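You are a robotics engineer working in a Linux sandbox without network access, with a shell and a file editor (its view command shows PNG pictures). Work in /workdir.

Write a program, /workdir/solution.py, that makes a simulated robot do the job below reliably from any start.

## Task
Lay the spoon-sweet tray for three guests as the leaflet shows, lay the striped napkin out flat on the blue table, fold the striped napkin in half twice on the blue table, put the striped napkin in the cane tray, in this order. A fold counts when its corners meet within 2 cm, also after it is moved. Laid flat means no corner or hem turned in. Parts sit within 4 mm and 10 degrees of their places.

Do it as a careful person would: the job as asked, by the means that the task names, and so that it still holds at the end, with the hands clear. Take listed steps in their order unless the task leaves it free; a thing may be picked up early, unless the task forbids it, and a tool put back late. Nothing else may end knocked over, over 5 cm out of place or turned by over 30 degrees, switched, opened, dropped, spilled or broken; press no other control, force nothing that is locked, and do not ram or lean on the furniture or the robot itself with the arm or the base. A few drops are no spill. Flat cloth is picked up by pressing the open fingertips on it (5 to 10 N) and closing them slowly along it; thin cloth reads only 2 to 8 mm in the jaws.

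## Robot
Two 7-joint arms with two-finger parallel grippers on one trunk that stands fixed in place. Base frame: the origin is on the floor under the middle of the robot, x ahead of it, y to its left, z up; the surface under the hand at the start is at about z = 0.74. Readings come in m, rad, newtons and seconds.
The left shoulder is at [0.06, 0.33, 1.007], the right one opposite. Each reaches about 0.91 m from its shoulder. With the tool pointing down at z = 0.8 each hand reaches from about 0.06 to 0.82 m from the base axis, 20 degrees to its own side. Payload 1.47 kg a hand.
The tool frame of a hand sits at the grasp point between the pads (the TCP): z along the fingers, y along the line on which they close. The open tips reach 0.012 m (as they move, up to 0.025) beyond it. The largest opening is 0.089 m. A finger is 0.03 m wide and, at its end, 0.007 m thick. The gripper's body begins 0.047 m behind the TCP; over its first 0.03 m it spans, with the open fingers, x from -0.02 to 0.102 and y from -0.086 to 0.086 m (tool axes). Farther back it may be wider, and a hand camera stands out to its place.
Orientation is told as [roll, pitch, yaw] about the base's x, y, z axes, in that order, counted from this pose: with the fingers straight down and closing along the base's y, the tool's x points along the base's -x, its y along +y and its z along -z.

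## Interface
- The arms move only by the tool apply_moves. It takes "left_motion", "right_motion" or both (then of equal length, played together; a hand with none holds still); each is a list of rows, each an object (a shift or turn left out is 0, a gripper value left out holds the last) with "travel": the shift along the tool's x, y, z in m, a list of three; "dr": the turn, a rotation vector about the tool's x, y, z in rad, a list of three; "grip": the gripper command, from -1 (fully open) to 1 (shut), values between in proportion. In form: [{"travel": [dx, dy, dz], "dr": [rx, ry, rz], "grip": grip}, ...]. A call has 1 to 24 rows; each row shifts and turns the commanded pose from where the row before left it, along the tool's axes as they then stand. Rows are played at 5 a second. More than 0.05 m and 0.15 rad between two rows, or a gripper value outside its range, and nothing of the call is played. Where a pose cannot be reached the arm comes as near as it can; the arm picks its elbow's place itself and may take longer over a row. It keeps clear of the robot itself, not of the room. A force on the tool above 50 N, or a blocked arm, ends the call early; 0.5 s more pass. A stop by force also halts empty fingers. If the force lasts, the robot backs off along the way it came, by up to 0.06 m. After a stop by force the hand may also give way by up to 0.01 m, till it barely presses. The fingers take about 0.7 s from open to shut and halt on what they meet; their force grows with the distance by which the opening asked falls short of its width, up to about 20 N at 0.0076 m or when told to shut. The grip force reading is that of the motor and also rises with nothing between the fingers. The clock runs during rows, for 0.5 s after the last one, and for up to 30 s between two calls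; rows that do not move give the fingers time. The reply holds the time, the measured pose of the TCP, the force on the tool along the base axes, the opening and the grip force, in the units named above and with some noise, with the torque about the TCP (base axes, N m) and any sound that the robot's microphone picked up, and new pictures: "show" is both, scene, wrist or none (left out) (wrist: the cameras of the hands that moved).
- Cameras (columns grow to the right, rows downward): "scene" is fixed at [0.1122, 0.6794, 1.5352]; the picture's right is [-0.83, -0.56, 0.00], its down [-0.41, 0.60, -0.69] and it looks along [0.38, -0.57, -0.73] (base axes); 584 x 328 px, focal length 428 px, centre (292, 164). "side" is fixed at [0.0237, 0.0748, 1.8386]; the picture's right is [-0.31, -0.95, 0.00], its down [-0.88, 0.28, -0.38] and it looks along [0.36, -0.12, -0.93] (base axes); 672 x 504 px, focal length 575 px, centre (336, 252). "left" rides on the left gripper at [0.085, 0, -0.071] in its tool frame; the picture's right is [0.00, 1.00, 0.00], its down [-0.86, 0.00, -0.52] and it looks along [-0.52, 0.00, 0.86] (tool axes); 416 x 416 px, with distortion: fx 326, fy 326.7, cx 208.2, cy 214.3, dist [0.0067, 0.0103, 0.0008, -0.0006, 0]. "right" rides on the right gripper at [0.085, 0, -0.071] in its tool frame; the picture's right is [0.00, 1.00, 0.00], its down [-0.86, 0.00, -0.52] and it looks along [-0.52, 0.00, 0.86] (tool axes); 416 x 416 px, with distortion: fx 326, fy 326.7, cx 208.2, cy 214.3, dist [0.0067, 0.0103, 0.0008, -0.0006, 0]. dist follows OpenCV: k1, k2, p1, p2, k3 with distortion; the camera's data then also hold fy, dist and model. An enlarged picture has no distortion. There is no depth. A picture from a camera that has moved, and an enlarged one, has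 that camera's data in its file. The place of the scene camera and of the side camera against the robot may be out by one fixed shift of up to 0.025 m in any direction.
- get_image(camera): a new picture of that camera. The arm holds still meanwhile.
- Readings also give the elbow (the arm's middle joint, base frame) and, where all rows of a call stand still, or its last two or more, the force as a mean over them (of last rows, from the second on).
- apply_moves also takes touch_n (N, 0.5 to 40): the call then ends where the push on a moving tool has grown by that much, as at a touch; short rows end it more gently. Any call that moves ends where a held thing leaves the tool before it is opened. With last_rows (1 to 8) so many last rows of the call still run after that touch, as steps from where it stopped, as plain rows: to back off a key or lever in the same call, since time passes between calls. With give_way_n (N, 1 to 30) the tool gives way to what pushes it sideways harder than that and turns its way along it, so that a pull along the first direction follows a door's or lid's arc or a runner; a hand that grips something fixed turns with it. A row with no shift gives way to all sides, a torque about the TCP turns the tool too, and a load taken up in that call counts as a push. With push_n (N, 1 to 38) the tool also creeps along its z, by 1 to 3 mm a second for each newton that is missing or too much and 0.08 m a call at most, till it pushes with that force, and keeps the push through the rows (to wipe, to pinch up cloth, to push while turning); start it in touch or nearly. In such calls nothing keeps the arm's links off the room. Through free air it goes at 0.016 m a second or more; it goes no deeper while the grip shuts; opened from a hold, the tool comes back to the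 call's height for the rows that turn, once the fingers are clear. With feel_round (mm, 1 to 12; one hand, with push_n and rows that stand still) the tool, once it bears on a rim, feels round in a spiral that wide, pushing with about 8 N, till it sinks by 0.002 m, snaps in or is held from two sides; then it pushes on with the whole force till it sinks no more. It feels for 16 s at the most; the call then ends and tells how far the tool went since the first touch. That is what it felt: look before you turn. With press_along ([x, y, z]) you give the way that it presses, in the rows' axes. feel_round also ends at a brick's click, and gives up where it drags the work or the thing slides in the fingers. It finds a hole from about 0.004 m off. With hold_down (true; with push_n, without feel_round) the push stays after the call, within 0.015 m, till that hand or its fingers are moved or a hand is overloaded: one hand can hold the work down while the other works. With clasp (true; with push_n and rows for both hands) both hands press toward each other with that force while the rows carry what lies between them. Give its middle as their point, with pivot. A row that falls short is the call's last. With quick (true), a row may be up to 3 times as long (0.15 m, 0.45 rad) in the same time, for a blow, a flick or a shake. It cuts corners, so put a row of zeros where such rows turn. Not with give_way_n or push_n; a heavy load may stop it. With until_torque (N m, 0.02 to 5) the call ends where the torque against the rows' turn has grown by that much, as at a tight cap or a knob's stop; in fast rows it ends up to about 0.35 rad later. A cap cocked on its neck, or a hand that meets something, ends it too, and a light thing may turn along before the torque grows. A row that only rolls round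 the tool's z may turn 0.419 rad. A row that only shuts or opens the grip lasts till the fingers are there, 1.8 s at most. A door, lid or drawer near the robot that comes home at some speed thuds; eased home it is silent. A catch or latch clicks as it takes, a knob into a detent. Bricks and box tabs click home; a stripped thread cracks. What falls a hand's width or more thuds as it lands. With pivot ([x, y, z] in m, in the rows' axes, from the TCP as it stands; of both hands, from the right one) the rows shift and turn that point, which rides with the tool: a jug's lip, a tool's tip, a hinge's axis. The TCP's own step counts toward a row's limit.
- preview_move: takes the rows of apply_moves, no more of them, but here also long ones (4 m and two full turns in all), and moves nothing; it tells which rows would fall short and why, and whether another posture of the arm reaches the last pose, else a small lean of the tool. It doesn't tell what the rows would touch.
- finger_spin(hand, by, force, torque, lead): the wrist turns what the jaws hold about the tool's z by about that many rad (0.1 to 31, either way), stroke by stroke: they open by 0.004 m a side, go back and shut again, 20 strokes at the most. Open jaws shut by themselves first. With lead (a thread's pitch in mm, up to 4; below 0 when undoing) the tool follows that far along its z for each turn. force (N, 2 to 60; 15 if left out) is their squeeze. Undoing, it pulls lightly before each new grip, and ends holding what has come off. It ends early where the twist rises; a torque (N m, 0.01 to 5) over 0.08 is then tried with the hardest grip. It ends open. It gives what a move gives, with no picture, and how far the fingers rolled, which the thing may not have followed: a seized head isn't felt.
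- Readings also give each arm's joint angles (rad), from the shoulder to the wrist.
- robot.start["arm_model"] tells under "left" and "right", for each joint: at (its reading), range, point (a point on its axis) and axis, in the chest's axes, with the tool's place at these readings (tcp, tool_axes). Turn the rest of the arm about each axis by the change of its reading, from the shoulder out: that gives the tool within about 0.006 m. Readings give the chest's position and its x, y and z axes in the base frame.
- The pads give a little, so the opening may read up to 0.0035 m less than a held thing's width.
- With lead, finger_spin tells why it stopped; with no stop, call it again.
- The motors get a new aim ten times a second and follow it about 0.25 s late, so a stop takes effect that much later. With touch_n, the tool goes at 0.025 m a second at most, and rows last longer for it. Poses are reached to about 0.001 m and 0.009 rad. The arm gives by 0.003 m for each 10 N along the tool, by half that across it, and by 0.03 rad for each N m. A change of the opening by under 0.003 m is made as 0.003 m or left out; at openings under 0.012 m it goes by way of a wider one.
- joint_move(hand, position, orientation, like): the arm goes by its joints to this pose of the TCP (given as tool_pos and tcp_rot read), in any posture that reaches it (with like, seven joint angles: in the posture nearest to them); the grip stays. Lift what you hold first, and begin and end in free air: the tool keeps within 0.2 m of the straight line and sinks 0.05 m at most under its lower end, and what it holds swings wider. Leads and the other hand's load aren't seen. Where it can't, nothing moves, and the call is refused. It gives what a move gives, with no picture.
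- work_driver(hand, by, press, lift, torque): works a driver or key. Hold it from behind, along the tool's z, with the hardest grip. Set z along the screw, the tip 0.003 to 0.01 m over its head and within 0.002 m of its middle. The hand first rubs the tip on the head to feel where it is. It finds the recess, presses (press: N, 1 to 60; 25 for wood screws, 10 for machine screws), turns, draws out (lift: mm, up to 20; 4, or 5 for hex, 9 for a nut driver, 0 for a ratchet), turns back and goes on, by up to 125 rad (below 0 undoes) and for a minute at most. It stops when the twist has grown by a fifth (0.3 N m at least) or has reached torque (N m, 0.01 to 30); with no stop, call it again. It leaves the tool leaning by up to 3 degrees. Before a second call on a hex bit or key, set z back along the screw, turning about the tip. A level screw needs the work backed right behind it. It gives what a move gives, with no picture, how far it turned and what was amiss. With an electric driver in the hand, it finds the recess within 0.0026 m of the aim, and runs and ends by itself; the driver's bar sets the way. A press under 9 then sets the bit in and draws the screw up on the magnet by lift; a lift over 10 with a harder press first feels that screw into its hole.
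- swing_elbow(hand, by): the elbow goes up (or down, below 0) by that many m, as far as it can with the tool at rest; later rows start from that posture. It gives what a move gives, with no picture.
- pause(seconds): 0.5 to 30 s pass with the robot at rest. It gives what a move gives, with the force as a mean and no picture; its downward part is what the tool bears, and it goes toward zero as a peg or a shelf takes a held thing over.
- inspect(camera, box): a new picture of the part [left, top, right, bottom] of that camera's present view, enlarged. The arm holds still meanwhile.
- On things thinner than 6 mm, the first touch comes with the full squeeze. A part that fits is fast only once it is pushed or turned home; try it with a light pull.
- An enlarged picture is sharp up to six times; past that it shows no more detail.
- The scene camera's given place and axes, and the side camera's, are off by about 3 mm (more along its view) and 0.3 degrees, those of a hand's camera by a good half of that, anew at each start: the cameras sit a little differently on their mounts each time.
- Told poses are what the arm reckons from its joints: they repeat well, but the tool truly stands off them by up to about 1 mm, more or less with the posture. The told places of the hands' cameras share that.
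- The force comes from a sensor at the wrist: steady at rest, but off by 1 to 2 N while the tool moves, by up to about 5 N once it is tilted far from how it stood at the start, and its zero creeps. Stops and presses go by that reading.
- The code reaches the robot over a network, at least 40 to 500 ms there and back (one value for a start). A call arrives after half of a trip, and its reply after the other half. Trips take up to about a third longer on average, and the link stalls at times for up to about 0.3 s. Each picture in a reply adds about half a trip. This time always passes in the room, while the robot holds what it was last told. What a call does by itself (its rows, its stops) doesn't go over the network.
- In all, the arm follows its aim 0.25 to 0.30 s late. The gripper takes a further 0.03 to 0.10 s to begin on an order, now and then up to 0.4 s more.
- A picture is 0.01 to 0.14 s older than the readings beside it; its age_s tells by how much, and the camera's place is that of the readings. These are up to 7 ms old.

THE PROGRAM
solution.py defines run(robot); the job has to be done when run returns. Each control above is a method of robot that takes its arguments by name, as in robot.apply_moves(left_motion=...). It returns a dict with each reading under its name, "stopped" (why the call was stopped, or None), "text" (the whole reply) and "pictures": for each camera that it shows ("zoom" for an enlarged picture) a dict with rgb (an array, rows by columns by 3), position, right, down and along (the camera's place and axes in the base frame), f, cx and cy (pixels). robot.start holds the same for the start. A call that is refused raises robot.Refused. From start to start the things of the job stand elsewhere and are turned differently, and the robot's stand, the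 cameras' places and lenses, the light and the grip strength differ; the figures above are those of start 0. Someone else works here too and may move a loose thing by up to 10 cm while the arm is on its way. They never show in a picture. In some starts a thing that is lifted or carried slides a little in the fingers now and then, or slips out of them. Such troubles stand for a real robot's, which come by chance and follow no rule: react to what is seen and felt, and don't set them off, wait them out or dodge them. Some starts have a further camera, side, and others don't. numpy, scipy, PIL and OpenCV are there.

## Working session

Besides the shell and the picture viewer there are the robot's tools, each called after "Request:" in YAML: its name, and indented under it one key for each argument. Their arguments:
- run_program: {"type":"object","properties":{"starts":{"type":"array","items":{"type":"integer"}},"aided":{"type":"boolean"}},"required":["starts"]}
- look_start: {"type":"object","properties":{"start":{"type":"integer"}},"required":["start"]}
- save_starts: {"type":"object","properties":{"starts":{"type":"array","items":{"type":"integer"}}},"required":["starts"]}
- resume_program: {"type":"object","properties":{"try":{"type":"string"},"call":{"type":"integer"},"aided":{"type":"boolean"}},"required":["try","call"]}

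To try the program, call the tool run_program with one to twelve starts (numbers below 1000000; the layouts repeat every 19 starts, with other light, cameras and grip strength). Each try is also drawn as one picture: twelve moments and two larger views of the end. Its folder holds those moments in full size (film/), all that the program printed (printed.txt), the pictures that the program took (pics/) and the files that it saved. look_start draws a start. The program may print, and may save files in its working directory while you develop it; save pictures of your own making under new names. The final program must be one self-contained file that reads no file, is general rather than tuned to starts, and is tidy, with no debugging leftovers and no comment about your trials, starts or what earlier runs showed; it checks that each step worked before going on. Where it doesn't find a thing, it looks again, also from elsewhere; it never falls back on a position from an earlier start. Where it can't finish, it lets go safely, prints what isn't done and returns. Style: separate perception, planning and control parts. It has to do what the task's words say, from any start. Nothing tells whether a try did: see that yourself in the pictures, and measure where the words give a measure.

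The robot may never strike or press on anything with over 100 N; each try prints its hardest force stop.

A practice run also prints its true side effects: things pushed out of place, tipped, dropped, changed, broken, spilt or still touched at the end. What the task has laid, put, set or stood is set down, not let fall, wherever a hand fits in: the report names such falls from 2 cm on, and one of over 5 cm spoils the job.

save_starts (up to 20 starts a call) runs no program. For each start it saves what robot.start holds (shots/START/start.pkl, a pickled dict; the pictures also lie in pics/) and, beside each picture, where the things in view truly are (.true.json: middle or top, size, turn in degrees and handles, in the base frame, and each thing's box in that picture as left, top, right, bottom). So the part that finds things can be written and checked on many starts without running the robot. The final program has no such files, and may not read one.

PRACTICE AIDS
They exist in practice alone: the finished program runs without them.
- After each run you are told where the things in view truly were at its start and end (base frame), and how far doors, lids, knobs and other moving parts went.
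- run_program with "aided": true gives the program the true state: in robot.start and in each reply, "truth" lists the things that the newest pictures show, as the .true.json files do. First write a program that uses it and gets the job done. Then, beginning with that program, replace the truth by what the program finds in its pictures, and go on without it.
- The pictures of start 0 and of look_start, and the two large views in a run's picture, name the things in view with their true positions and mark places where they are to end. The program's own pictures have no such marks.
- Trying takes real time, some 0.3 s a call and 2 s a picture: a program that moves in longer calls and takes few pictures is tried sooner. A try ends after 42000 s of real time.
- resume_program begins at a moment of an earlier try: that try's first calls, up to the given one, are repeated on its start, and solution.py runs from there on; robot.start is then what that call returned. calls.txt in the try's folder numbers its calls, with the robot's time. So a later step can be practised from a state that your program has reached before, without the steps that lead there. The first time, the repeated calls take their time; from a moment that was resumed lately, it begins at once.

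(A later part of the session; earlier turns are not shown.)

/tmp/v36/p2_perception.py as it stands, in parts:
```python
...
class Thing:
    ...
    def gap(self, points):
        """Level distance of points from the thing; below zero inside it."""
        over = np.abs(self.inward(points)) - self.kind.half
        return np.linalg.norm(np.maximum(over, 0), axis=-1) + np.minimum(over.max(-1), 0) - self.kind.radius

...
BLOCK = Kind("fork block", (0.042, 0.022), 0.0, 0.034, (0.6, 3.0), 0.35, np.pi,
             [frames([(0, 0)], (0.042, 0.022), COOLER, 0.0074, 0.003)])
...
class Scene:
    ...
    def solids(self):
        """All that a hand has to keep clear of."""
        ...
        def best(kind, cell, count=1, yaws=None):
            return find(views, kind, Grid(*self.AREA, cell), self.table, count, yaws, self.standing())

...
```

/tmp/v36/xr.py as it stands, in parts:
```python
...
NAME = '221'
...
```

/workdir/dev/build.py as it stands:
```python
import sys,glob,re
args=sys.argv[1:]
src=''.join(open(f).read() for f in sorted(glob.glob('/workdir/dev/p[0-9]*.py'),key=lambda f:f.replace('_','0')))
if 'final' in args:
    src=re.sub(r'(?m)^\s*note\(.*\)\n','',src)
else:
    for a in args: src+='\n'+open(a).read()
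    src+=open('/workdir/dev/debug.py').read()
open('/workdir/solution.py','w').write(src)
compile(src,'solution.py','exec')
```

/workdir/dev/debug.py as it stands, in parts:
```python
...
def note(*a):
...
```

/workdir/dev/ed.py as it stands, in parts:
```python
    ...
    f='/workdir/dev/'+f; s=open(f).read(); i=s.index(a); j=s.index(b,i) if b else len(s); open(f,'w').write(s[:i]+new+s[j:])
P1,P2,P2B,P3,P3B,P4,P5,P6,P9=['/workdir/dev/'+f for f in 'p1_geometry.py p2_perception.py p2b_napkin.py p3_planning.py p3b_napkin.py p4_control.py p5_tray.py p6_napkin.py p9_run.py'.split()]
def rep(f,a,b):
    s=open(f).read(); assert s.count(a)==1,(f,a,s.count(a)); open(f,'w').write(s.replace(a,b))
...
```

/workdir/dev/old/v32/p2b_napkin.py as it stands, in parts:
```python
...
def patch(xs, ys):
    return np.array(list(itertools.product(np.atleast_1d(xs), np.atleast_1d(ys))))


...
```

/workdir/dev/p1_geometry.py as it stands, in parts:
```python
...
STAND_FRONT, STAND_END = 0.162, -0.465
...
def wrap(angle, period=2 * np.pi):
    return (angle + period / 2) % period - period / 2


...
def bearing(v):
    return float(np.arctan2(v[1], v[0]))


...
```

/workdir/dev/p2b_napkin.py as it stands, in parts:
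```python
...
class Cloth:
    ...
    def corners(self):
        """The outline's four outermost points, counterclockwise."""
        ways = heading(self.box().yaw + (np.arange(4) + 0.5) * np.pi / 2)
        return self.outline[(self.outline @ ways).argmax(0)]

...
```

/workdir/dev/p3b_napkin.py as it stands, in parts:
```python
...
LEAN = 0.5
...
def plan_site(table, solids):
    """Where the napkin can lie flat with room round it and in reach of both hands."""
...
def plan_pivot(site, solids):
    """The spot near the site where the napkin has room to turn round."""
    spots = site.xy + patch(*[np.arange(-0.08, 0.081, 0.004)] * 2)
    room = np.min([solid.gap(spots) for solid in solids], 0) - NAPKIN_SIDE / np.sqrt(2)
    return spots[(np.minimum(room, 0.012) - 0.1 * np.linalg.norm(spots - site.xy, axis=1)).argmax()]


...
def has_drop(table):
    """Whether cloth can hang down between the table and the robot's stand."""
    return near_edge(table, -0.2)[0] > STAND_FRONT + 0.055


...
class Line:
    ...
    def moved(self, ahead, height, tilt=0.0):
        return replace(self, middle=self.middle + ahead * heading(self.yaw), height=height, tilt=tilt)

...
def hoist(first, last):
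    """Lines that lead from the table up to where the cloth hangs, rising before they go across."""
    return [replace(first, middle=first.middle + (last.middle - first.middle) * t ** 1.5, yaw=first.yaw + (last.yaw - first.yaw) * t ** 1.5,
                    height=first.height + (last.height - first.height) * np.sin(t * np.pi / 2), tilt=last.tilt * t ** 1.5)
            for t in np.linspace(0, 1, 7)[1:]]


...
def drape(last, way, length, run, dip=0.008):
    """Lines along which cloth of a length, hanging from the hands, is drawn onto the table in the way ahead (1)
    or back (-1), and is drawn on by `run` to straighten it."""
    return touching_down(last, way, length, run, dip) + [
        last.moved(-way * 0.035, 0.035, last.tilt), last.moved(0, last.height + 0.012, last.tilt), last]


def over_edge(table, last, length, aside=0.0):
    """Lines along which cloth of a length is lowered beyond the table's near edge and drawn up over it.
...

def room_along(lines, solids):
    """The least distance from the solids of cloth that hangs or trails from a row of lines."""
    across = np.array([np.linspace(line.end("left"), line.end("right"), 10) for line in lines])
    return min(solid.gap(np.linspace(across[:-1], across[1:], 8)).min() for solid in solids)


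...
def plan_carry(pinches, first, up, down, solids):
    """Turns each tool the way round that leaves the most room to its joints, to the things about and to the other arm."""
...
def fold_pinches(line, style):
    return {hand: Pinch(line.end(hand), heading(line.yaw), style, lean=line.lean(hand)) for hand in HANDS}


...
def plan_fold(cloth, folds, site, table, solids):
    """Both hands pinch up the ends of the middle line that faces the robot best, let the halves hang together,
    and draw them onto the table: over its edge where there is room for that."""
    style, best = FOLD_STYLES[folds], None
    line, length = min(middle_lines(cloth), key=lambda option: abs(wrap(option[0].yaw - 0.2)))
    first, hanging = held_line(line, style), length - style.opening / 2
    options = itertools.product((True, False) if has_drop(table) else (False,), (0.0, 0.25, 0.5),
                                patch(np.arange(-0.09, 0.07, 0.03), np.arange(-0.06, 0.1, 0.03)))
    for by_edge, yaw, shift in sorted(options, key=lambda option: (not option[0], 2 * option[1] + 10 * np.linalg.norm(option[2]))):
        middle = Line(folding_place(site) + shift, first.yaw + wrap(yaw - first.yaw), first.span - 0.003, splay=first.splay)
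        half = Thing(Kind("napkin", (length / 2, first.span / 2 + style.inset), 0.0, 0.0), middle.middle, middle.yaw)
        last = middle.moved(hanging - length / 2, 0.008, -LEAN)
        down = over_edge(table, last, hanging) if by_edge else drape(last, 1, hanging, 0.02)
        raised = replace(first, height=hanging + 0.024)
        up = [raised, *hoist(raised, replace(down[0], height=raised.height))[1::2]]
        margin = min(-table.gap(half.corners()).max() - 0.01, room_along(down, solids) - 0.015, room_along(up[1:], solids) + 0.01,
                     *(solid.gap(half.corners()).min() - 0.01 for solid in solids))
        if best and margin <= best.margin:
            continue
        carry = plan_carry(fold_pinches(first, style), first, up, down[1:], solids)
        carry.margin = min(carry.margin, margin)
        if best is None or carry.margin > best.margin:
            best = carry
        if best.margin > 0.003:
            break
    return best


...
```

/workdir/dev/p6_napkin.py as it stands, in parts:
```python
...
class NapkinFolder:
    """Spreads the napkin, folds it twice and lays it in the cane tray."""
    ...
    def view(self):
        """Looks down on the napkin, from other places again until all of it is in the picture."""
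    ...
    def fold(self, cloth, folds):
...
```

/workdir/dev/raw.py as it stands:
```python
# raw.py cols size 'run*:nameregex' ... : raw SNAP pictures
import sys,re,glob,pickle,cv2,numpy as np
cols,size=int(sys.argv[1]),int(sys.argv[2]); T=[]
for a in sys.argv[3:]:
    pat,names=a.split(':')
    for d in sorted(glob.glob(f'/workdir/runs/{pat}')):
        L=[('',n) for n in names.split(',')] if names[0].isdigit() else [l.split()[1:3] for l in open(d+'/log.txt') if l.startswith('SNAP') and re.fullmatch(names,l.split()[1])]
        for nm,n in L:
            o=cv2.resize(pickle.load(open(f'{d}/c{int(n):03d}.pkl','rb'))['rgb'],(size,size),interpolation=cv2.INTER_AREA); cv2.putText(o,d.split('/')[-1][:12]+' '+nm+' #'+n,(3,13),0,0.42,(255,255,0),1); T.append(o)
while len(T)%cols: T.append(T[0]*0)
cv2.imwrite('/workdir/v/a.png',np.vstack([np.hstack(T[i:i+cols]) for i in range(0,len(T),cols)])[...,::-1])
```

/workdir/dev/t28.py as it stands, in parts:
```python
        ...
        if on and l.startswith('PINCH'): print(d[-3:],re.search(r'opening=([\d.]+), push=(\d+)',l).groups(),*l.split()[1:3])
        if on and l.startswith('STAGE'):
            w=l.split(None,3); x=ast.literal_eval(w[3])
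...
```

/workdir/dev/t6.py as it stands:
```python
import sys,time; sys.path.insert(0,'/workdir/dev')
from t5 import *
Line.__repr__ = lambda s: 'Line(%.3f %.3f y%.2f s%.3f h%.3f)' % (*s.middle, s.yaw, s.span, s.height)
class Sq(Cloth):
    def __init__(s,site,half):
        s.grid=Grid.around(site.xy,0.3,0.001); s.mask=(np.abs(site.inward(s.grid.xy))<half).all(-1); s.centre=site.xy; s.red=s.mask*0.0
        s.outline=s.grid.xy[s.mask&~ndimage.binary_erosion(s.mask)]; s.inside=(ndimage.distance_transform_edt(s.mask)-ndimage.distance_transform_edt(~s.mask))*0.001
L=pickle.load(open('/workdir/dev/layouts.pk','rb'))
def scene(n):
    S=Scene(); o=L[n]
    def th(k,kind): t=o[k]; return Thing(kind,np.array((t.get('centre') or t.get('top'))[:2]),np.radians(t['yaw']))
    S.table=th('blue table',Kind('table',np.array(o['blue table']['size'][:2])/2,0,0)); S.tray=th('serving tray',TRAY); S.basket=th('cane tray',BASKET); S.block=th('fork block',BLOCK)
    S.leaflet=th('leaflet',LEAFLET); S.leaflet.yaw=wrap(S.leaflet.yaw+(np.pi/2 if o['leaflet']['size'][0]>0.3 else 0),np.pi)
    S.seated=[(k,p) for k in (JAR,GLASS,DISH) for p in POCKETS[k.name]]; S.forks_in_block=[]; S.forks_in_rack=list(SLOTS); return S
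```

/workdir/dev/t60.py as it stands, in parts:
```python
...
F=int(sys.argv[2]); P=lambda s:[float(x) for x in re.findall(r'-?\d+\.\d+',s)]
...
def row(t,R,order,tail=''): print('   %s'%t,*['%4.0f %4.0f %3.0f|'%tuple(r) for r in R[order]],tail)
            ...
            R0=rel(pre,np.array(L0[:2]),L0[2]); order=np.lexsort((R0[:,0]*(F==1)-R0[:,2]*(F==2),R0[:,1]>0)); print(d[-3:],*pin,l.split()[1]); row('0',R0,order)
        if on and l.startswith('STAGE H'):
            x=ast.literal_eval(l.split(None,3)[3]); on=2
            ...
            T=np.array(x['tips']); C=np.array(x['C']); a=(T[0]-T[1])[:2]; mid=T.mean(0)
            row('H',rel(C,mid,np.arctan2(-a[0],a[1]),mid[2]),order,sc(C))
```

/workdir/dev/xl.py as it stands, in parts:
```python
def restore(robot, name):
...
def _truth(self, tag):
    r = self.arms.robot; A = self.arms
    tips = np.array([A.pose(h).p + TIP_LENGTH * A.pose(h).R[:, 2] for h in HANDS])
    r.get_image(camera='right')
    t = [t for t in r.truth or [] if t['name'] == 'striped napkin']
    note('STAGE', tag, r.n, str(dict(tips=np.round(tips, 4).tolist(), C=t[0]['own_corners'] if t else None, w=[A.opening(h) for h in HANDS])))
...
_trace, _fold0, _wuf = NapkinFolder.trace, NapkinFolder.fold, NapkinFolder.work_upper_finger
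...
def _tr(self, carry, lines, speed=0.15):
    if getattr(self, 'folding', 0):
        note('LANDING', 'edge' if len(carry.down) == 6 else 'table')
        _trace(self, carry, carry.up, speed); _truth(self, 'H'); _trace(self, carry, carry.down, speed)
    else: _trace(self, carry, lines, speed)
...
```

View /workdir/v/a.png

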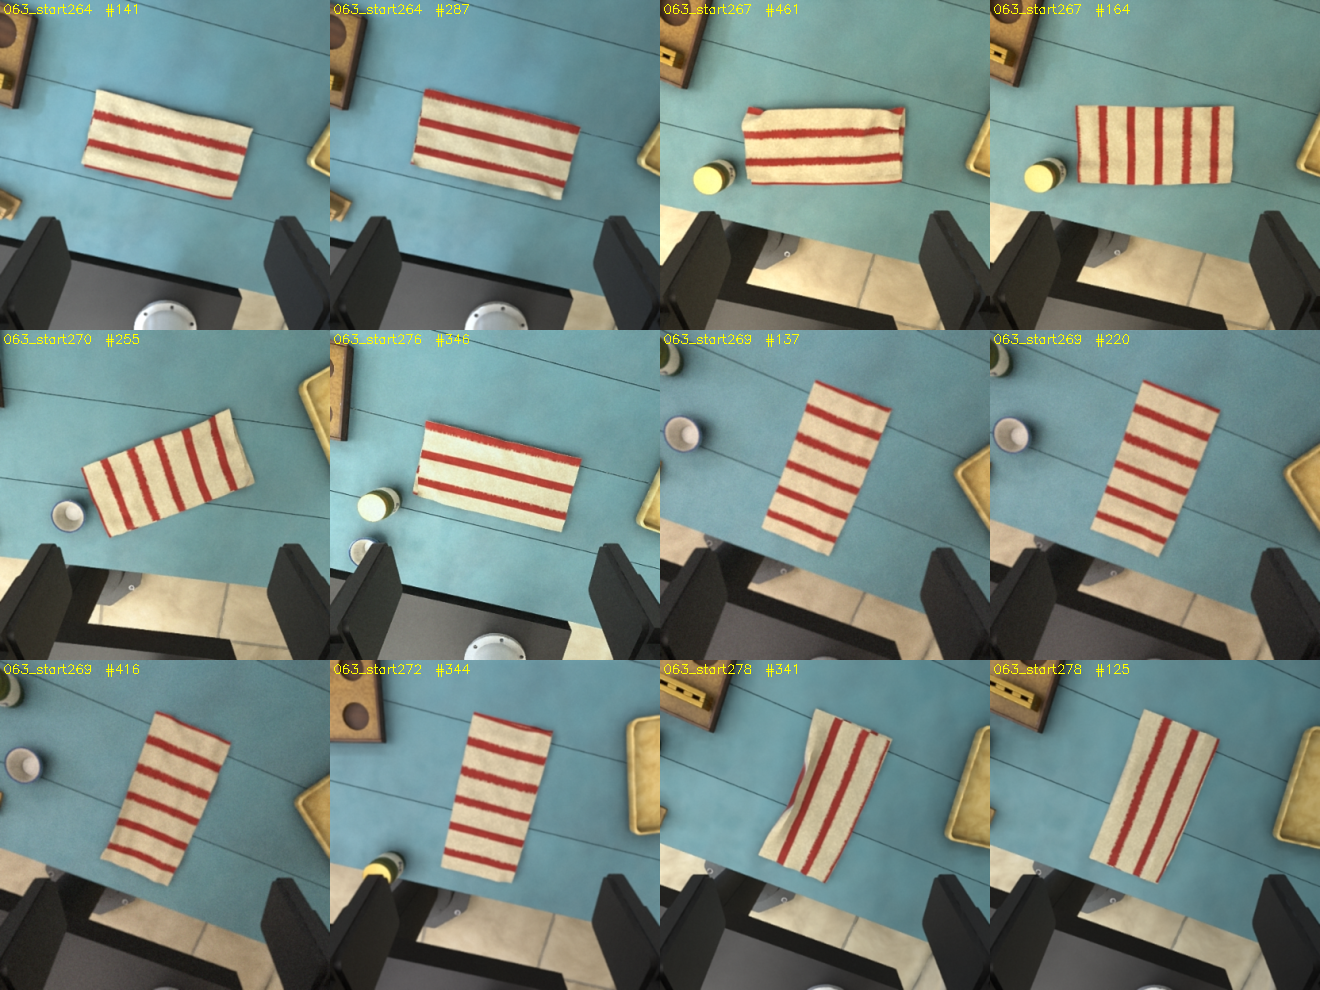

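```bash
cd /workdir
cat dev/p3_planning.py dev/p5_tray.py
```

```text
# ======================================================================================
# Planning
# ======================================================================================

PARKED = {"left": Pose([0.25, 0.62, 1.10], 4.1), "right": Pose([0.25, -0.62, 1.10], 2.2)}
SURVEY_SPOTS = {"left": [(0.38, 0.32), (0.38, 0.08), (0.62, 0.08), (0.84, 0.14), (0.62, 0.32), (0.62, 0.55), (0.38, 0.55)],
                "right": [(0.38, -0.45), (0.62, -0.45), (0.62, -0.18), (0.38, -0.18)]}
TILTS = (0.0, -0.2, 0.2, -0.4, 0.4, -0.55)
TILT_COST = 5.0


@dataclass
class Grip:
    """How a kind is held: its width, the room left on each side before and after, and how high the fingertips are."""
    width: float
    room_before: float
    room_after: float
    tips_at: float

    def opening(self, room):
        return self.width + 2 * room

    def holds(self, opening):
        return abs(opening - self.width + 0.0015) < 0.004


GRIPS = {"jar": Grip(0.049, 0.008, 0.004, 0.032), "glass": Grip(0.0475, 0.008, 0.004, 0.047),
         "dish": Grip(0.058, 0.007, 0.003, 0.018), "fork": Grip(0.0105, 0.01, 0.007, 0.072)}


def hand_points(opening):
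    """Points on the outside of fingers, gripper, camera and wrist, in the tool's frame."""
    tip = tip_length(opening)
    points = [(x, side * min(opening / 2 + out, 0.086), tip - back) for side in (-1, 1) for x in (-0.015, 0, 0.015)
              for out, back in ((0, 0), (0.007, 0), (0.013, 0.01), (0.013, 0.025), (0.014, 0.04),
                                (0.022, 0.052), (0.034, 0.064), (0.048, 0.078))]
    points += [(x, y, -0.047) for x in (-0.022, 0, 0.022) for y in np.linspace(-0.05, 0.05, 5)]
    points += [(x, y, z) for x, z in ((-0.046, -0.07), (0.068, -0.06), (0.09, -0.052), (0.103, -0.075))
               for y in (-0.018, 0, 0.018)]
    points += [(*(0.055 * heading(angle)), z) for angle in np.arange(8) * np.pi / 4 for z in (-0.11, -0.17, -0.24)]
    return np.array(points)


def clearance(poses, body, solids):
    """For each pose, the least distance from points that ride with the tool to the solids."""
    points = np.array([pose.p + body @ pose.R.T for pose in poses])
    least = np.full(len(poses), 1.0)
    for solid in solids:
        if solid.gap(np.array([pose.xy for pose in poses])).min() > 0.2:
            continue
        gap, over = solid.gap(points), points[..., 2] - TABLE_Z - solid.lift - solid.kind.height
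        apart = np.hypot(np.maximum(gap, 0), np.maximum(over, 0)) + np.minimum(np.maximum(gap, over), 0)
        least = np.minimum(least, apart.min(1))
    return least


def apart_from(solids, thing):
    """The solids without the thing itself, what it stands on, and the forks in its row."""
    return [solid for solid in solids if solid.gap(thing.xy) > (0.05 if solid.kind is thing.kind is FORK else 0)]


def room_alone(hand, pose):
    """The margin of a pose that one hand takes while the other is parked."""
    margin = reach_margin(hand, pose)
    return min(margin, arms_apart({**PARKED, hand: pose})) if margin > 0 and SIDE[hand] * pose.p[1] < 0 else margin


def grasp_pose(thing, yaw, tilt):
    grip = GRIPS[thing.kind.name]
    rise = (tip_length(grip.width) if abs(tilt) < 0.3 or grip.tips_at < 0.02 else 0.018) * np.cos(tilt)
    rise += 0.015 * abs(np.sin(tilt)) * (grip.tips_at < 0.02)
    return Pose(lifted(thing.xy, thing.lift + grip.tips_at + rise), yaw, heading(yaw) * tilt)


def best_grasp(hand, thing, tilt, room, solids):
    """The cheapest way to have the open jaws around a thing, and its cost."""
    yaws = thing.yaw + np.arange(0, 2 * np.pi, np.pi if thing.kind is FORK else np.pi / 36)
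    poses = [grasp_pose(thing, yaw, tilt) for yaw in yaws]
    reach = np.array([min(room_alone(hand, pose), room_alone(hand, pose.moved(up=0.11))) for pose in poses])
    clear = clearance(poses, hand_points(GRIPS[thing.kind.name].opening(room)), apart_from(solids, thing))
    twist = np.array([abs(arm_posture(hand, pose)[2] - np.pi) for pose in poses])
    in_row = [solid.xy - thing.xy for solid in solids if solid.kind is thing.kind is FORK and dist(solid.xy, thing.xy) < 0.06]
    hidden = np.array([any(offset @ heading(yaw) < -0.01 for offset in in_row) for yaw in yaws])
    cost = (2e4 * np.maximum(0.015 - clear, 0) ** 2 + 50 * (clear < 0.001) + 40 * np.maximum(0.03 - reach, 0)
            + 1000 * (reach < 0) + 0.1 * twist + TILT_COST * abs(tilt) + 2 * hidden)
    return poses[cost.argmin()], cost.min()


@dataclass
class Transfer:
    hand: str
    tilt: float
    pick: Pose
    place: Pose
    cost: float


def plan_transfer(part, goal, solids, hands=HANDS):
    """Chooses the hand, its tilt, and how it stands at a part and at the part's goal."""
    grip, plans = GRIPS[part.kind.name], []
    for tilt in TILTS:
        if plans and min(plan.cost for plan in plans) < 2 * TILT_COST * abs(tilt):
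            continue
        for hand in hands:
            pick, pick_cost = best_grasp(hand, part, tilt, grip.room_before, solids)
            place, place_cost = best_grasp(hand, goal, tilt, grip.room_after, apart_from(solids, part))
            plans.append(Transfer(hand, tilt, pick, place, pick_cost + place_cost + 0.3 * (hand == "right")))
    return min(plans, key=lambda plan: plan.cost)


def plan_route(hand, start, goal, body, solids, margin=0.02):
    """Poses that lead up, across and down, no higher than the things in between ask for."""
    goal = wound(hand, goal)
    count = int(max(dist(start.xy, goal.xy) / 0.02, abs(goal.yaw - start.yaw) / 0.2)) + 2
    line = [start.mix(goal, t) for t in np.linspace(0, 1, count)]
    nearest = min(0.26, *(dist(pose.xy, SHOULDER[hand][:2]) for pose in (start, goal)))
    for i, pose in enumerate(line):
        out = pose.xy - SHOULDER[hand][:2]
        line[i] = pose.moved(unit(out) * max(nearest - np.linalg.norm(out), 0))
    height = min(start.height, goal.height)
    while height < 0.36 and clearance([pose.at_height(height) for pose in line], body, solids).min() < margin:
        height += 0.01
    first, last = max(start.height, height), max(goal.height, height)
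    across = [line[i].at_height(first + (last - first) * i / (count - 1)) for i in (*range(0, count - 1, 6), count - 1)]
    return across + [goal]


def bare_spot(near, radius, scene):
    """The nearest place on the table with nothing within a radius."""
    spots = near + patch(*[np.arange(-0.4, 0.4, 0.01)] * 2)
    room = np.min([-scene.table.gap(spots), np.linalg.norm(spots - scene.napkin, axis=1) - 0.14,
                   *(solid.gap(spots) for solid in scene.solids())], 0)
    return spots[(np.linalg.norm(spots - near, axis=1) + 100 * np.maximum(radius - room, 0)).argmin()]


def survey_pose(hand, spot, slant):
    out = spot - SHOULDER[hand][:2]
    return viewing_pose(lifted(spot, 0), 0.47, bearing(out) + np.pi, slant - 2 * max(np.linalg.norm(out) - 0.62, 0), 0.08)


def calibration_poses(hand, tray, solids):
    """Upright poses over the tray, at two heights and turned both ways."""
    out = tray.xy - SHOULDER[hand][:2]
    for radius, low in itertools.product(np.arange(np.clip(np.linalg.norm(out), 0.31, 0.68), 0.3, -0.01), (0.11, 0.15, 0.19)):
        spot = SHOULDER[hand][:2] + unit(out) * radius
        poses = [Pose(lifted(spot, low + rise), bearing(out) + turn * np.pi)
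                 for turn, rise in ((0.5, 0.13), (0.5, 0.0), (1.0, 0.0), (1.5, 0.0), (1.5, 0.13))]
        if (min(reach_margin(hand, pose) for pose in poses) > 0.01
                and clearance(poses, hand_points(MAX_OPENING), solids).min() > 0.015):
            break
    return poses



HOVER = 0.095
SPIRAL = sorted(patch(np.arange(-3, 4) * 0.0015, np.arange(-1, 2) * 0.0016), key=lambda step: np.hypot(step[0], 0.9 * step[1]))
PROBES = SPIRAL[:5] + SPIRAL[:9] + SPIRAL[:13]


@dataclass
class Hold:
    """A part in the jaws: where its foot and its outline are in the tool's frame."""
    part: Thing
    plan: Transfer
    grasp: Pose
    foot: np.ndarray
    outline: np.ndarray


class TrayLayer:
    """Sets the jar, the glasses, the dishes and the forks into the serving tray."""

    def __init__(self, bench):
        self.bench, self.arms, self.scene = bench, bench.arms, bench.scene

    def lay(self):
        for kind in (JAR, GLASS, DISH):
            for place in POCKETS[kind.name]:
                persist(f"a {kind.name} is not in its pocket", self.seat_part, kind, place)
        for slot in self.fork_order():
            persist("a fork is not in the rack", self.stand_fork, slot)

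    def fork_order(self):
        """The rack's slots, beginning farthest from the camera, so that no fork hides the next slot."""
        scene = self.scene
        plan = plan_transfer(scene.block_fork(SLOTS[1]), scene.rack_fork(SLOTS[1]), scene.solids())
        return sorted(SLOTS, key=lambda slot: -scene.rack_fork(slot).xy @ heading(plan.place.yaw))

    def seat_part(self, kind, place):
        scene = self.scene
        parts = [part for part in scene.loose if part.kind is kind]
        if not parts:
            self.bench.survey()
            raise Setback("it is not to be seen")
        part = min(parts, key=lambda part: (part.lift == 0, dist(part.xy, scene.tray.xy)))
        hold = self.pick(part, lambda: part, lambda: scene.seat(kind, place))
        scene.loose.remove(part)
        self.put(hold, lambda: scene.seat(kind, place))
        found = scene.seat(kind, place)
        seen = scene.refresh(self.bench.look(hold.plan.hand), found)
        note('SEATED', kind.name, (found.xy - scene.seat(kind, place).xy) * 1000, seen)
        if seen and (dist(found.xy, scene.seat(kind, place).xy) > 0.004 or kind is DISH and found.score < 0.65):
            scene.loose.append(found)
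            raise Setback("it does not sit in it")
        scene.seated.append((kind, place))

    def stand_fork(self, slot):
        scene = self.scene
        if not scene.forks_in_block:
            raise Trouble("a fork is not in the rack: none is left in the block")
        source = min(scene.forks_in_block, key=lambda slot: (slot == SLOTS[1], scene.block_fork(slot).xy[0]))
        hold = self.pick(scene.block, lambda: scene.block_fork(source), lambda: scene.rack_fork(slot))
        scene.forks_in_block.remove(source)
        self.put(hold, lambda: scene.rack_fork(slot))
        scene.forks_in_rack.append(slot)
        note('RACKED', self.bench.look(hold.plan.hand).hand)

    def hover_over(self, mark, part, goal):
        """Plans a part's transfer and brings the open hand over it, again if a close look shows things moved."""
        bench, scene = self.bench, self.scene
        grip = GRIPS[part().kind.name]
        for _ in range(4):
            plan = plan_transfer(part(), goal(), scene.solids())
            note('PLAN', part().kind.name, plan)
            planned = [thing.xy for thing in scene.standing()]
            bench.take_turn(plan.hand)
            bench.calibrate(plan.hand, scene.tray)
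            bench.travel(plan.hand, plan.pick.moved(up=HOVER), grip.opening(grip.room_before))
            view = bench.look(plan.hand)
            if not scene.refresh(view, mark):
                bench.survey()
                raise Setback("it is not where it was")
            for thing in scene.loose:
                if thing is not mark and dist(thing.xy, mark.xy) < 0.15 and view.sees(thing.corners()) > 0.8:
                    scene.refresh(view, thing)
            if max(dist(xy, thing.xy) for xy, thing in zip(planned, scene.standing())) < 0.012:
                return plan
        raise Setback("it is never found where it was last seen")

    def pick(self, mark, part, goal):
        """Grips a part, whose place follows from the `mark`; `part` and `goal` tell where they are now."""
        arms, plan = self.arms, self.hover_over(mark, part, goal)
        part, hand = part(), plan.hand
        grip = GRIPS[part.kind.name]
        yaw = plan.pick.yaw + (wrap(part.yaw - plan.pick.yaw, np.pi) if part.kind is FORK else 0)
        grasp = grasp_pose(part, yaw, plan.tilt)
        above = grasp.moved(up=part.kind.height - grip.tips_at + 0.006)
        arms.go(hand, above)
        arms.settle(hand, above, tolerance=0.001)
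        if arms.go(hand, grasp, touch_n=8) != "done":
            arms.go(hand, grasp.moved(up=HOVER))
            raise Setback("the fingers met something")
        arms.settle(hand, grasp)
        arms.set_opening([hand], max(grip.width - 0.009, 0), rows=5)
        if not grip.holds(arms.opening(hand)):
            self.let_go(hand, grip.opening(grip.room_before))
            raise Setback("the jaws missed it")
        grasp = arms.pose(hand)
        return Hold(part, plan, grasp, (lifted(part.xy, part.lift) - grasp.p) @ grasp.R * [1, 0, 1],
                    (part.corners() - grasp.p) @ grasp.R)

    def let_go(self, hand, opening):
        arms = self.arms
        arms.set_opening([hand], opening, rows=4)
        arms.go(hand, arms.pose(hand).moved(up=0.04), speed=0.08)
        arms.go(hand, arms.pose(hand).moved(up=HOVER - 0.04))

    def in_hand(self, hold):
        """The held part as it stands now."""
        pose = self.arms.pose(hold.plan.hand)
        foot = pose.p + pose.R @ hold.foot
        return Thing(hold.part.kind, foot[:2], pose.yaw, foot[2] - TABLE_Z)

    def check_hold(self, hold):
        """Gives up a part that has left the jaws, and sets one back that has slid far in them."""
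        hand = hold.plan.hand
        if not GRIPS[hold.part.kind.name].holds(self.arms.opening(hand)):
            self.arms.rest()
            if self.arms.squeeze(hand) > 4:
                self.put_back(hold)
            self.bench.survey()
            raise Setback("it slipped in the fingers")

    def held_over(self, hold, goal, height, offset=(0.0, 0.0)):
        """The pose that holds a part's foot at a height over its goal, offset along the tool's level axes."""
        yaw = hold.plan.place.yaw + (wrap(goal.yaw - hold.plan.place.yaw, np.pi) if goal.kind is FORK else 0)
        pose = Pose([0, 0, 0], yaw, heading(yaw) * hold.plan.tilt)
        return pose.at(lifted(goal.xy + turn2(yaw) @ offset, height) - pose.R @ hold.foot)

    def sight_tines(self, hold):
        """Holds a fork over the bare table to see where its foot is, since it turns easily between the pads."""
        hand, pose = hold.plan.hand, self.arms.pose(hold.plan.hand)
        sight = pose.R @ (hold.foot - CAMERA_AT)
        to_table = pose.R @ hold.foot - 0.13 * sight / sight[2]
        spot = bare_spot(pose.xy + to_table[:2], 0.06, self.scene)
        for ahead in (0.0, 0.025, -0.025):
            self.bench.travel(hand, pose.at(lifted(spot + (ahead, 0.0), 0) - to_table), load=hold.outline)
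            self.check_hold(hold)
            foot = fork_foot(self.bench.look(hand), hold.foot)
            if foot is not None:
                hold.foot = foot * (1, 0.4, 1)
                break
        note('TINES', hold.foot * 1000)

    def aim(self, hold, goal, rim):
        """Holds a part over its goal as a close look shows it; looks from higher up if the tray is not there."""
        bench, scene, hand = self.bench, self.scene, hold.plan.hand
        if hold.part.kind is FORK:
            self.sight_tines(hold)
        for rise in (0.13, 0.2, None):
            bench.travel(hand, self.held_over(hold, goal(), rim + 0.06), load=hold.outline)
            self.check_hold(hold)
            landmark = scene.rack() if goal().kind is FORK else Thing(POCKET[goal().kind.name], goal().xy)
            if scene.align_tray(bench.look(hand), landmark, self.in_hand(hold)) or not rise:
                return
            bench.travel(hand, self.held_over(hold, goal(), rim + rise), load=hold.outline)
            scene.refresh(bench.look(hand), scene.tray, [self.in_hand(hold)], least_shift=0.008)

    def probe(self, hold, start, lowest):
        """Lowers a part from a pose until it touches. Gives its foot's height then, or None without a touch."""
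        arms, hand = self.arms, hold.plan.hand
        touched = arms.go(hand, start, touch_n=5) != "done"
        if not touched:
            arms.settle(hand, start, hold.foot)
            down = lowest - self.in_hand(hold).lift
            touched = arms.go(hand, arms.pose(hand).moved(up=down), speed=0.007, touch_n=3) != "done"
        return self.in_hand(hold).lift if touched else None

    def put(self, hold, goal):
        """Carries a part to its goal and lowers it, at places round about while it meets the rim.
        A part may have slid in the jaws, so a step between two touches tells the floor as well as its height does."""
        arms, hand, grip = self.arms, hold.plan.hand, GRIPS[hold.part.kind.name]
        rim, floor = RACK_TOP if hold.part.kind is FORK else CORK_TOP, goal().lift
        arms.go(hand, arms.pose(hand).moved(up=0.045), speed=0.08)
        self.check_hold(hold)
        offsets, touches, clear = list(PROBES), [], rim + 0.012
        for count in range(len(PROBES)):
            offset = offsets.pop(0)
            if not touches or not offset.any() and (hold.part.kind is FORK or count == 5):
                self.aim(hold, goal, rim)
            depth = self.probe(hold, self.held_over(hold, goal(), clear, offset), floor - 0.005)
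            note('DOWN', hold.part.kind.name, count, offset * 1000, depth or 0.0)
            self.check_hold(hold)
            if depth is None or depth > rim + 0.018:
                arms.go(hand, arms.pose(hand).moved(up=0.03), speed=0.05)
                offsets, touches = list(PROBES), []
                continue
            if depth < 0.4 * rim + 0.6 * floor or any((rim - floor) / 2 < other - depth < rim - floor + 0.003 for other, _ in touches):
                return self.let_go(hand, grip.opening(grip.room_after))
            if hold.part.kind is FORK and len(touches) > 1 and all(abs(other - depth) < 0.0015 for other, _ in touches[:2]):
                hold.foot[2], depth, touches = hold.foot[2] + depth - rim, rim, [(rim, offset)]
            lower = [spot for other, spot in touches if depth - other > (rim - floor) / 2]
            offsets = lower[:1] + offsets
            touches = [(depth, offset)] + ([] if lower else touches)
            clear = depth + 0.004 + (rim - floor) * (depth < floor + 0.018)
            arms.go(hand, arms.pose(hand).moved(up=clear - depth), speed=0.05)
        self.put_back(hold)
        self.bench.survey()
        raise Setback("it does not go in")

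    def put_back(self, hold):
        """Sets a part down where it was taken from."""
        part, hand, grip = hold.part, hold.plan.hand, GRIPS[hold.part.kind.name]
        self.arms.go(hand, self.arms.pose(hand).moved(up=0.04), speed=0.08)
        self.bench.travel(hand, hold.grasp.moved(up=0.06), load=hold.outline + (0, 0, 0.04))
        self.probe(hold, hold.grasp.moved(up=0.035), part.lift - 0.005)
        self.let_go(hand, grip.opening(grip.room_after))
        if part.kind is FORK:
            self.scene.forks_in_block.insert(0, min(SLOTS, key=lambda slot: dist(self.scene.block.outward(slot), part.xy)))
```

```bash
cd /workdir/dev; python3 raw.py 7 190 '063_start264:154,297' '063_start266:126,323' '063_start267:174,316,471' '063_start268:168' '063_start269:137,220,416' '063_start270:264' '063_start271:162,362' '063_start272:344' '063_start275:208' '063_start276:356' '063_start278:125,341,480' '063_start279:242'; cat t51.py
```

```text
from t6 import *
import time
T=[]
for n in sorted(L):
    S=scene(n); S.table.kind.half=S.table.kind.half+0.009; others=[s for s in S.solids() if s is not S.basket]; site=plan_site(S.table,others); pv=plan_pivot(site,others); b0=S.basket.xy.copy(); sh=plan_shift(S.basket,site,pv,S.table,others)
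    g=rim_grasp(S.basket,sh,others); S.basket.xy=S.basket.xy+sh; gb=rim_grasp(S.basket,-sh,others)
    t0=time.time(); c1=plan_fold(Sq(site,0.135),0,site,S.table,S.solids()); t1=time.time()
    l=c1.down[-1]; fp=folding_place(site); tr=plan_sliding([(l.moved(-0.049,0).middle,0),*turning_at(pv,np.pi/2-l.yaw),(fp,np.pi/2-l.yaw)],S.table,S.solids())
    half=Thing(NAPKIN,fp,np.pi/2); hm=min(s.gap(Thing(Kind('n',(0.069,0.137),0,0),fp,np.pi/2).corners()).min() for s in S.solids())
    c2=plan_fold(Sq(half,np.array([0.069,0.137])),1,site,S.table,S.solids()); l2=c2.down[-1]
    tn=SCOOP_YAW-np.pi/4-l2.yaw; so=plan_sliding([(l2.moved(-0.047,0).middle,0)]+[(xy,tn) for xy in way_out(S.table)],S.table,S.solids())
    e=scooping_place(S.table); way=plan_scoop(e); sc=min(reach_margin('right',p) for p in [scoop_pose(q,SCOOP_YAW,SCOOP_LEAN,0.085) for q in way]+plan_hoisting(way[-1],0.166))
    st=plan_stowing(0.166,S.basket,others); ov=reach_margin('right',overview_pose('right',way_out(S.table)[-1],0.46)); ob=overview_pose('right',S.basket.xy,0.4)
    lane=min(S.basket.gap(np.vstack(np.linspace(way_out(S.table)[:-1],way_out(S.table)[1:],6))))
    print(n,'e%.2f'%e[0],"sh",np.round(sh,2),'rim %.0f'%(1000*min(reach_margin('right',p) for p in (g,g.moved(sh),gb,gb.moved(-sh)))),'lane %.0f'%(1000*lane),'| F1 %s y%.2f m%.0f'%('E' if len(c1.down)==6 else 'T',l.yaw,1000*c1.margin),'turn %s%.0f room%.0f'%(tr.hand[0],1000*tr.margin,1000*hm),'| F2 %s y%.2f m%.0f'%('E' if len(c2.down)==6 else 'T',l2.yaw,1000*c2.margin),'| out %s%.0f view %.0f scoop %.0f look %.0f h%.2f stow %.0f y%.1f'%(so.hand[0],1000*so.margin,1000*ov,1000*sc,1000*reach_margin('right',ob),ob.height,1000*st.margin,wrap(st.poses[0].yaw-np.pi/2)))
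    im=np.full((300,420,3),255,np.uint8); px=lambda p:np.array([140-p[...,1]*300,290-p[...,0]*300]).T.round().astype(np.int32)
    def poly(th,c): cv2.polylines(im,[cv2.convexHull(px(th.corners()))],True,c,1)
    poly(S.table,(0,0,255)); poly(site,(255,0,0)); poly(Thing(BASKET,b0,S.basket.yaw),(220,200,150)); poly(S.basket,(150,100,0)); poly(S.tray,(0,0,0)); poly(S.block,(0,120,0)); poly(S.leaflet,(120,120,120))
    for xy in way_out(S.table): poly(Thing(Kind('n',(0.07,0.07),0,0),xy,SCOOP_YAW+np.pi/4),(255,150,150))
    cv2.putText(im,str(n),(4,14),0,0.5,(0,0,0),1); T.append(cv2.resize(im,None,fx=0.7,fy=0.7,interpolation=cv2.INTER_AREA))
montage(T,5)
```

View /workdir/v/a.png

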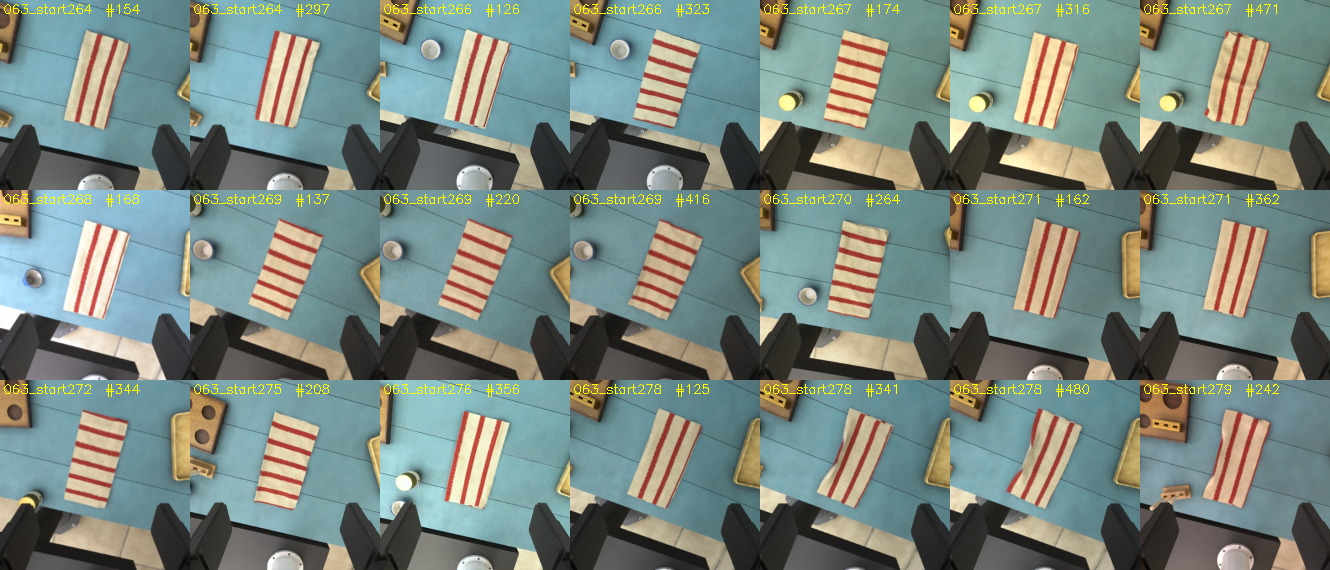

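```bash
cd /workdir/dev; mkdir -p old/v41; cp p*.py old/v41/; cat ed.py | head -20; cat > e1.py <<'EOF'
from ed import *
P3='p3b_napkin.py'; P6='p6_napkin.py'; P2='p2b_napkin.py'
rep(P3,'''def room_along(lines, solids):''','''def through_slot(table, landing, length):
    """Lines along which hanging cloth is dipped into the slot between the robot's stand and the table, drawn up
    over the table's edge, and taken to a landing. Its hem is then bent back, so that it trails as it lands."""
    yaw = landing.yaw + wrap(table.yaw - landing.yaw, np.pi / 2)
    slot = replace(landing, middle=np.array([STAND_FRONT + 0.009, landing.span / 2 - 0.14]), yaw=yaw)
    steps = ((-0.036, 0.025), (-0.021, -0.008), (-0.001, -0.03), (0.029, -0.03), (0.06, -0.022), (0.064, 0.055))
    return [slot.moved(ahead, length + up, -LEAN) for ahead, up in steps] + [landing.moved(0, length + 0.055, -LEAN / 2)]


def room_along(lines, solids):''')
rep(P3,'''    options = itertools.product((True, False) if has_drop(table) else (False,), (0.0, 0.25, 0.5),
                                patch(np.arange(-0.09, 0.07, 0.03), np.arange(-0.06, 0.1, 0.03)))
''','''    options = itertools.product((True, False), (0.0, 0.25, 0.5), patch(np.arange(-0.09, 0.07, 0.03), np.arange(-0.06, 0.1, 0.03)))
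''')
rep(P3,'''        down = over_edge(table, last, hanging) if by_edge else drape(last, 1, hanging, 0.02)
        raised = replace(first, height=hanging + 0.024)
        up = [raised, *hoist(raised, replace(down[0], height=raised.height))[1::2]]
        margin = min(-table.gap(half.corners()).max() - 0.01, room_along(down, solids) - 0.015, room_along(up[1:], solids) + 0.01,
                     *(solid.gap(half.corners()).min() - 0.01 for solid in solids))
        if best and margin <= best.margin:
            continue
        carry = plan_carry(fold_pinches(first, style), first, up, down[1:], solids)
''','''        landing = over_edge(table, last, hanging) if by_edge and has_drop(table) else drape(last, 1, hanging, 0.02)
        down = through_slot(table, landing[0], hanging) * (by_edge and not has_drop(table)) + landing
        raised = replace(first, height=hanging + 0.055)
        up = [raised, *hoist(raised, replace(down[0], height=raised.height))[1::2]]
        margin = min(-table.gap(half.corners()).max() - 0.01, room_along(landing, solids) - 0.015,
                     room_along(up[1:] + down, [solid for solid in solids if solid.kind is not BLOCK]) + 0.01,
                     *(solid.gap(half.corners()).min() - 0.01 for solid in solids))
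        if best and margin <= best.margin:
            continue
        carry = plan_carry(fold_pinches(first, style), first, up, down, solids)
''')
EOF
python3 e1.py; sed -i "s/'E' if len(c1.down)==6 else 'T'/len(c1.down)/; s/'E' if len(c2.down)==6 else 'T'/len(c2.down)/" t51.py; OMP_NUM_THREADS=1 python3 t51.py | cut -c1-150
```

```text
def sub(f,a,b,n=1):
    f='/workdir/dev/'+f; s=open(f).read(); assert s.count(a)>=1,(f,a); open(f,'w').write(s.replace(a,b) if n==0 else s.replace(a,b,n))
def cut(f,a,b,new):
    f='/workdir/dev/'+f; s=open(f).read(); i=s.index(a); j=s.index(b,i) if b else len(s); open(f,'w').write(s[:i]+new+s[j:])
P1,P2,P2B,P3,P3B,P4,P5,P6,P9=['/workdir/dev/'+f for f in 'p1_geometry.py p2_perception.py p2b_napkin.py p3_planning.py p3b_napkin.py p4_control.py p5_tray.py p6_napkin.py p9_run.py'.split()]
def rep(f,a,b):
    s=open(f).read(); assert s.count(a)==1,(f,a,s.count(a)); open(f,'w').write(s.replace(a,b))
def between(f,a,b,new):
    s=open(f).read(); i=s.index(a); j=s.index(b,i) if b else len(s); open(f,'w').write(s[:i]+new+s[j:])
0 e0.23 sh [ 0.07 -0.11] rim 42 lane 122 | F1 7 y0.00 m25 turn l24 room118 | F2 7 y0.00 m15 | out r13 view 107 scoop 66 look 65 h0.30 stow 48 y1.4
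1 e0.33 sh [ 0.02 -0.09] rim 52 lane 124 | F1 7 y0.00 m10 turn r21 room126 | F2 7 y0.00 m10 | out r19 view 92 scoop 61 look 67 h0.30 stow 46 y0.7
2 e0.28 sh [ 0.08 -0.09] rim 43 lane 116 | F1 7 y-0.00 m12 turn r25 room128 | F2 7 y0.00 m9 | out r15 view 99 scoop 71 look 66 h0.30 stow 83 y1.1
3 e0.28 sh [ 0.07 -0.05] rim 51 lane 118 | F1 7 y-0.00 m10 turn r28 room94 | F2 7 y0.00 m10 | out r15 view 99 scoop 71 look 65 h0.30 stow 7 y1.8
4 e0.33 sh [ 0.07 -0.05] rim 37 lane 117 | F1 7 y0.00 m10 turn r21 room112 | F2 7 y0.00 m10 | out r19 view 92 scoop 61 look 69 h0.30 stow 19 y1.4
5 e0.18 sh [ 0.17 -0.17] rim 26 lane 118 | F1 12 y0.00 m25 turn l24 room120 | F2 12 y0.00 m15 | out r13 view 116 scoop 63 look 65 h0.30 stow 84 y1.2
6 e0.33 sh [ 0.04 -0.02] rim 45 lane 117 | F1 7 y0.00 m6 turn r24 room103 | F2 7 y-0.00 m4 | out r19 view 92 scoop 61 look 68 h0.30 stow 51 y1.2
7 e0.33 sh [ 0.11 -0.06] rim 38 lane 119 | F1 7 y0.00 m15 turn r21 room110 | F2 7 y0.00 m7 | out r19 view 92 scoop 61 look 67 h0.30 stow 28 y0.4
8 e0.33 sh [ 0.17 -0.11] rim 41 lane 125 | F1 7 y0.00 m10 turn r28 room101 | F2 7 y0.00 m10 | out r19 view 92 scoop 61 look 66 h0.30 stow 40 y0.6
9 e0.18 sh [ 0.05 -0.12] rim 42 lane 137 | F1 12 y0.00 m18 turn r19 room129 | F2 12 y0.00 m9 | out r13 view 116 scoop 63 look 65 h0.30 stow 50 y1.4
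10 e0.18 sh [ 0.16 -0.2 ] rim 25 lane 117 | F1 12 y0.00 m25 turn l24 room110 | F2 12 y0.00 m15 | out r13 view 116 scoop 63 look 65 h0.30 stow 73 y0.7
11 e0.18 sh [ 0.09 -0.12] rim 33 lane 116 | F1 12 y0.00 m14 turn r18 room67 | F2 12 y0.00 m17 | out r13 view 116 scoop 63 look 65 h0.30 stow 84 y1.0
12 e0.28 sh [ 0.18 -0.15] rim 35 lane 124 | F1 7 y0.00 m17 turn r20 room125 | F2 7 y0.00 m16 | out r15 view 99 scoop 71 look 65 h0.30 stow 69 y1.0
13 e0.18 sh [ 0.1  -0.15] rim 38 lane 180 | F1 12 y0.00 m16 turn r14 room37 | F2 12 y0.00 m6 | out r13 view 116 scoop 63 look 65 h0.30 stow 39 y0.2
14 e0.18 sh [ 0.21 -0.18] rim 25 lane 119 | F1 12 y0.00 m10 turn r28 room122 | F2 12 y0.00 m10 | out r13 view 116 scoop 63 look 65 h0.30 stow 46 y0.7
15 e0.33 sh [ 0.03 -0.19] rim 42 lane 118 | F1 7 y0.25 m11 turn r28 room82 | F2 7 y0.00 m13 | out r19 view 92 scoop 61 look 70 h0.30 stow 35 y0.9
16 e0.28 sh [ 0.09 -0.09] rim 44 lane 116 | F1 7 y0.00 m17 turn r20 room93 | F2 7 y0.00 m16 | out r15 view 99 scoop 71 look 66 h0.30 stow 88 y1.3
17 e0.18 sh [ 0.1  -0.16] rim 35 lane 130 | F1 12 y0.00 m5 turn r21 room98 | F2 12 y0.00 m18 | out r13 view 116 scoop 63 look 65 h0.30 stow 59 y0.5
18 e0.28 sh [-0.   -0.08] rim 41 lane 126 | F1 7 y0.00 m18 turn r19 room68 | F2 7 y0.00 m8 | out r15 view 99 scoop 71 look 67 h0.30 stow 28 y1.3
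```

```bash
cd /workdir/dev; python3 - <<'EOF'
from ed import *
rep('xl.py',"""        note('LANDING', 'edge' if len(carry.down) == 6 else 'table')
        _trace(self, carry, carry.up, speed); _truth(self, 'H'); _trace(self, carry, carry.down, speed)""",
"""        note('LANDING', {7: 'edge', 12: 'slot'}.get(len(carry.down), 'table'))
        _trace(self, carry, carry.up, speed); _truth(self, 'H')
        if len(carry.down) == 12: _trace(self, carry, carry.down[:7], speed); _truth(self, 'K'); _trace(self, carry, carry.down[7:], speed)
        else: _trace(self, carry, carry.down, speed)""")
rep('t60.py',"if on and l.startswith('STAGE H'):","if on and l.startswith('STAGE'):")
rep('t60.py',"row('H',rel","row(l[6],rel")
EOF
cat > xr2.py <<'EOF'
def run(robot):
    robot.tag = 'cloth'
    B = restore(robot, NAME); F = NapkinFolder(B); S = B.scene; A = B.arms
    others = [s for s in S.solids() if s is not S.basket]
    F.site = plan_site(S.table, others); F.pivot = plan_pivot(F.site, others); note('TRAY DONE')
    cloth = F.view(); F.spines = [bearing(cloth.centre - corners(robot)[:, :2].mean(0))]
    F.fold(cloth, 1); F.view()
EOF
echo "NAME='271'" > xn.py; python3 build.py xl.py xn.py xr2.py
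```

```text
(no output)
```

Request:
resume_program:
  try: "063_start271"
  call: 162
  aided: true

```text
start 271: the program ran to its end; ended at 500 s after 51 calls; force stops 0; side effects: none; picture: runs/064_start271/film.png
truly, at the start (base frame, m): serving tray middle [0.5, 0.161, 0.761], turned -88.0 degrees; guest glass middle [0.548, 0.362, 0.778], turned 13.0 degrees; sweet dish middle [0.247, 0.571, 0.756], turned -149.0 degrees; sweet fork middle [0.229, 0.097, 0.8], turned -84.0 degrees; guest glass middle [0.446, 0.391, 0.778], turned -71.0 degrees; sweet dish middle [0.266, 0.238, 0.756], turned 27.0 degrees; sweet fork middle [0.232, 0.073, 0.8], turned -84.0 degrees; guest glass middle [0.665, 0.523, 0.778], turned -148.0 degrees; sweet dish middle [0.356, 0.393, 0.756], turned -42.0 degrees; sweet fork middle [0.239, 0.05, 0.8], turned -84.0 degrees; fig sweet jar middle [0.368, 0.093, 0.774], turned 10.0 degrees; striped napkin middle [0.443, -0.072, 0.755], its own corners [[0.349, -0.006, 0.741], [0.369, -0.031, 0.741], [0.537, -0.113, 0.741], [0.535, -0.006, 0.741]], 31% lying open; blue table top [0.555, 0.05, 0.74], turned 90.0 degrees; cane tray top [0.367, -0.377, 0.745], turned 111.0 degrees; fork block middle [0.234, 0.073, 0.757], turned -84.0 degrees; cane tray middle [0.367, -0.377, 0.751], turned -69.0 degrees
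truly, at the end (base frame, m): serving tray middle [0.5, 0.161, 0.761], turned -88.0 degrees; guest glass middle [0.548, 0.362, 0.778], turned 13.0 degrees; sweet dish middle [0.247, 0.571, 0.756], turned -149.0 degrees; sweet fork middle [0.229, 0.097, 0.8], turned -84.0 degrees; guest glass middle [0.446, 0.391, 0.778], turned -71.0 degrees; sweet dish middle [0.266, 0.238, 0.756], turned 27.0 degrees; sweet fork middle [0.232, 0.073, 0.8], turned -84.0 degrees; guest glass middle [0.665, 0.523, 0.778], turned -148.0 degrees; sweet dish middle [0.356, 0.393, 0.756], turned -42.0 degrees; sweet fork middle [0.239, 0.05, 0.8], turned -84.0 degrees; fig sweet jar middle [0.368, 0.093, 0.774], turned 10.0 degrees; striped napkin middle [0.39, -0.213, 0.744], its own corners [[0.333, -0.282, 0.741], [0.323, -0.272, 0.741], [0.32, -0.278, 0.741], [0.326, -0.28, 0.745]], 27% lying open; blue table top [0.555, 0.05, 0.74], turned 90.0 degrees; cane tray top [0.535, -0.548, 0.745], turned 111.0 degrees
```

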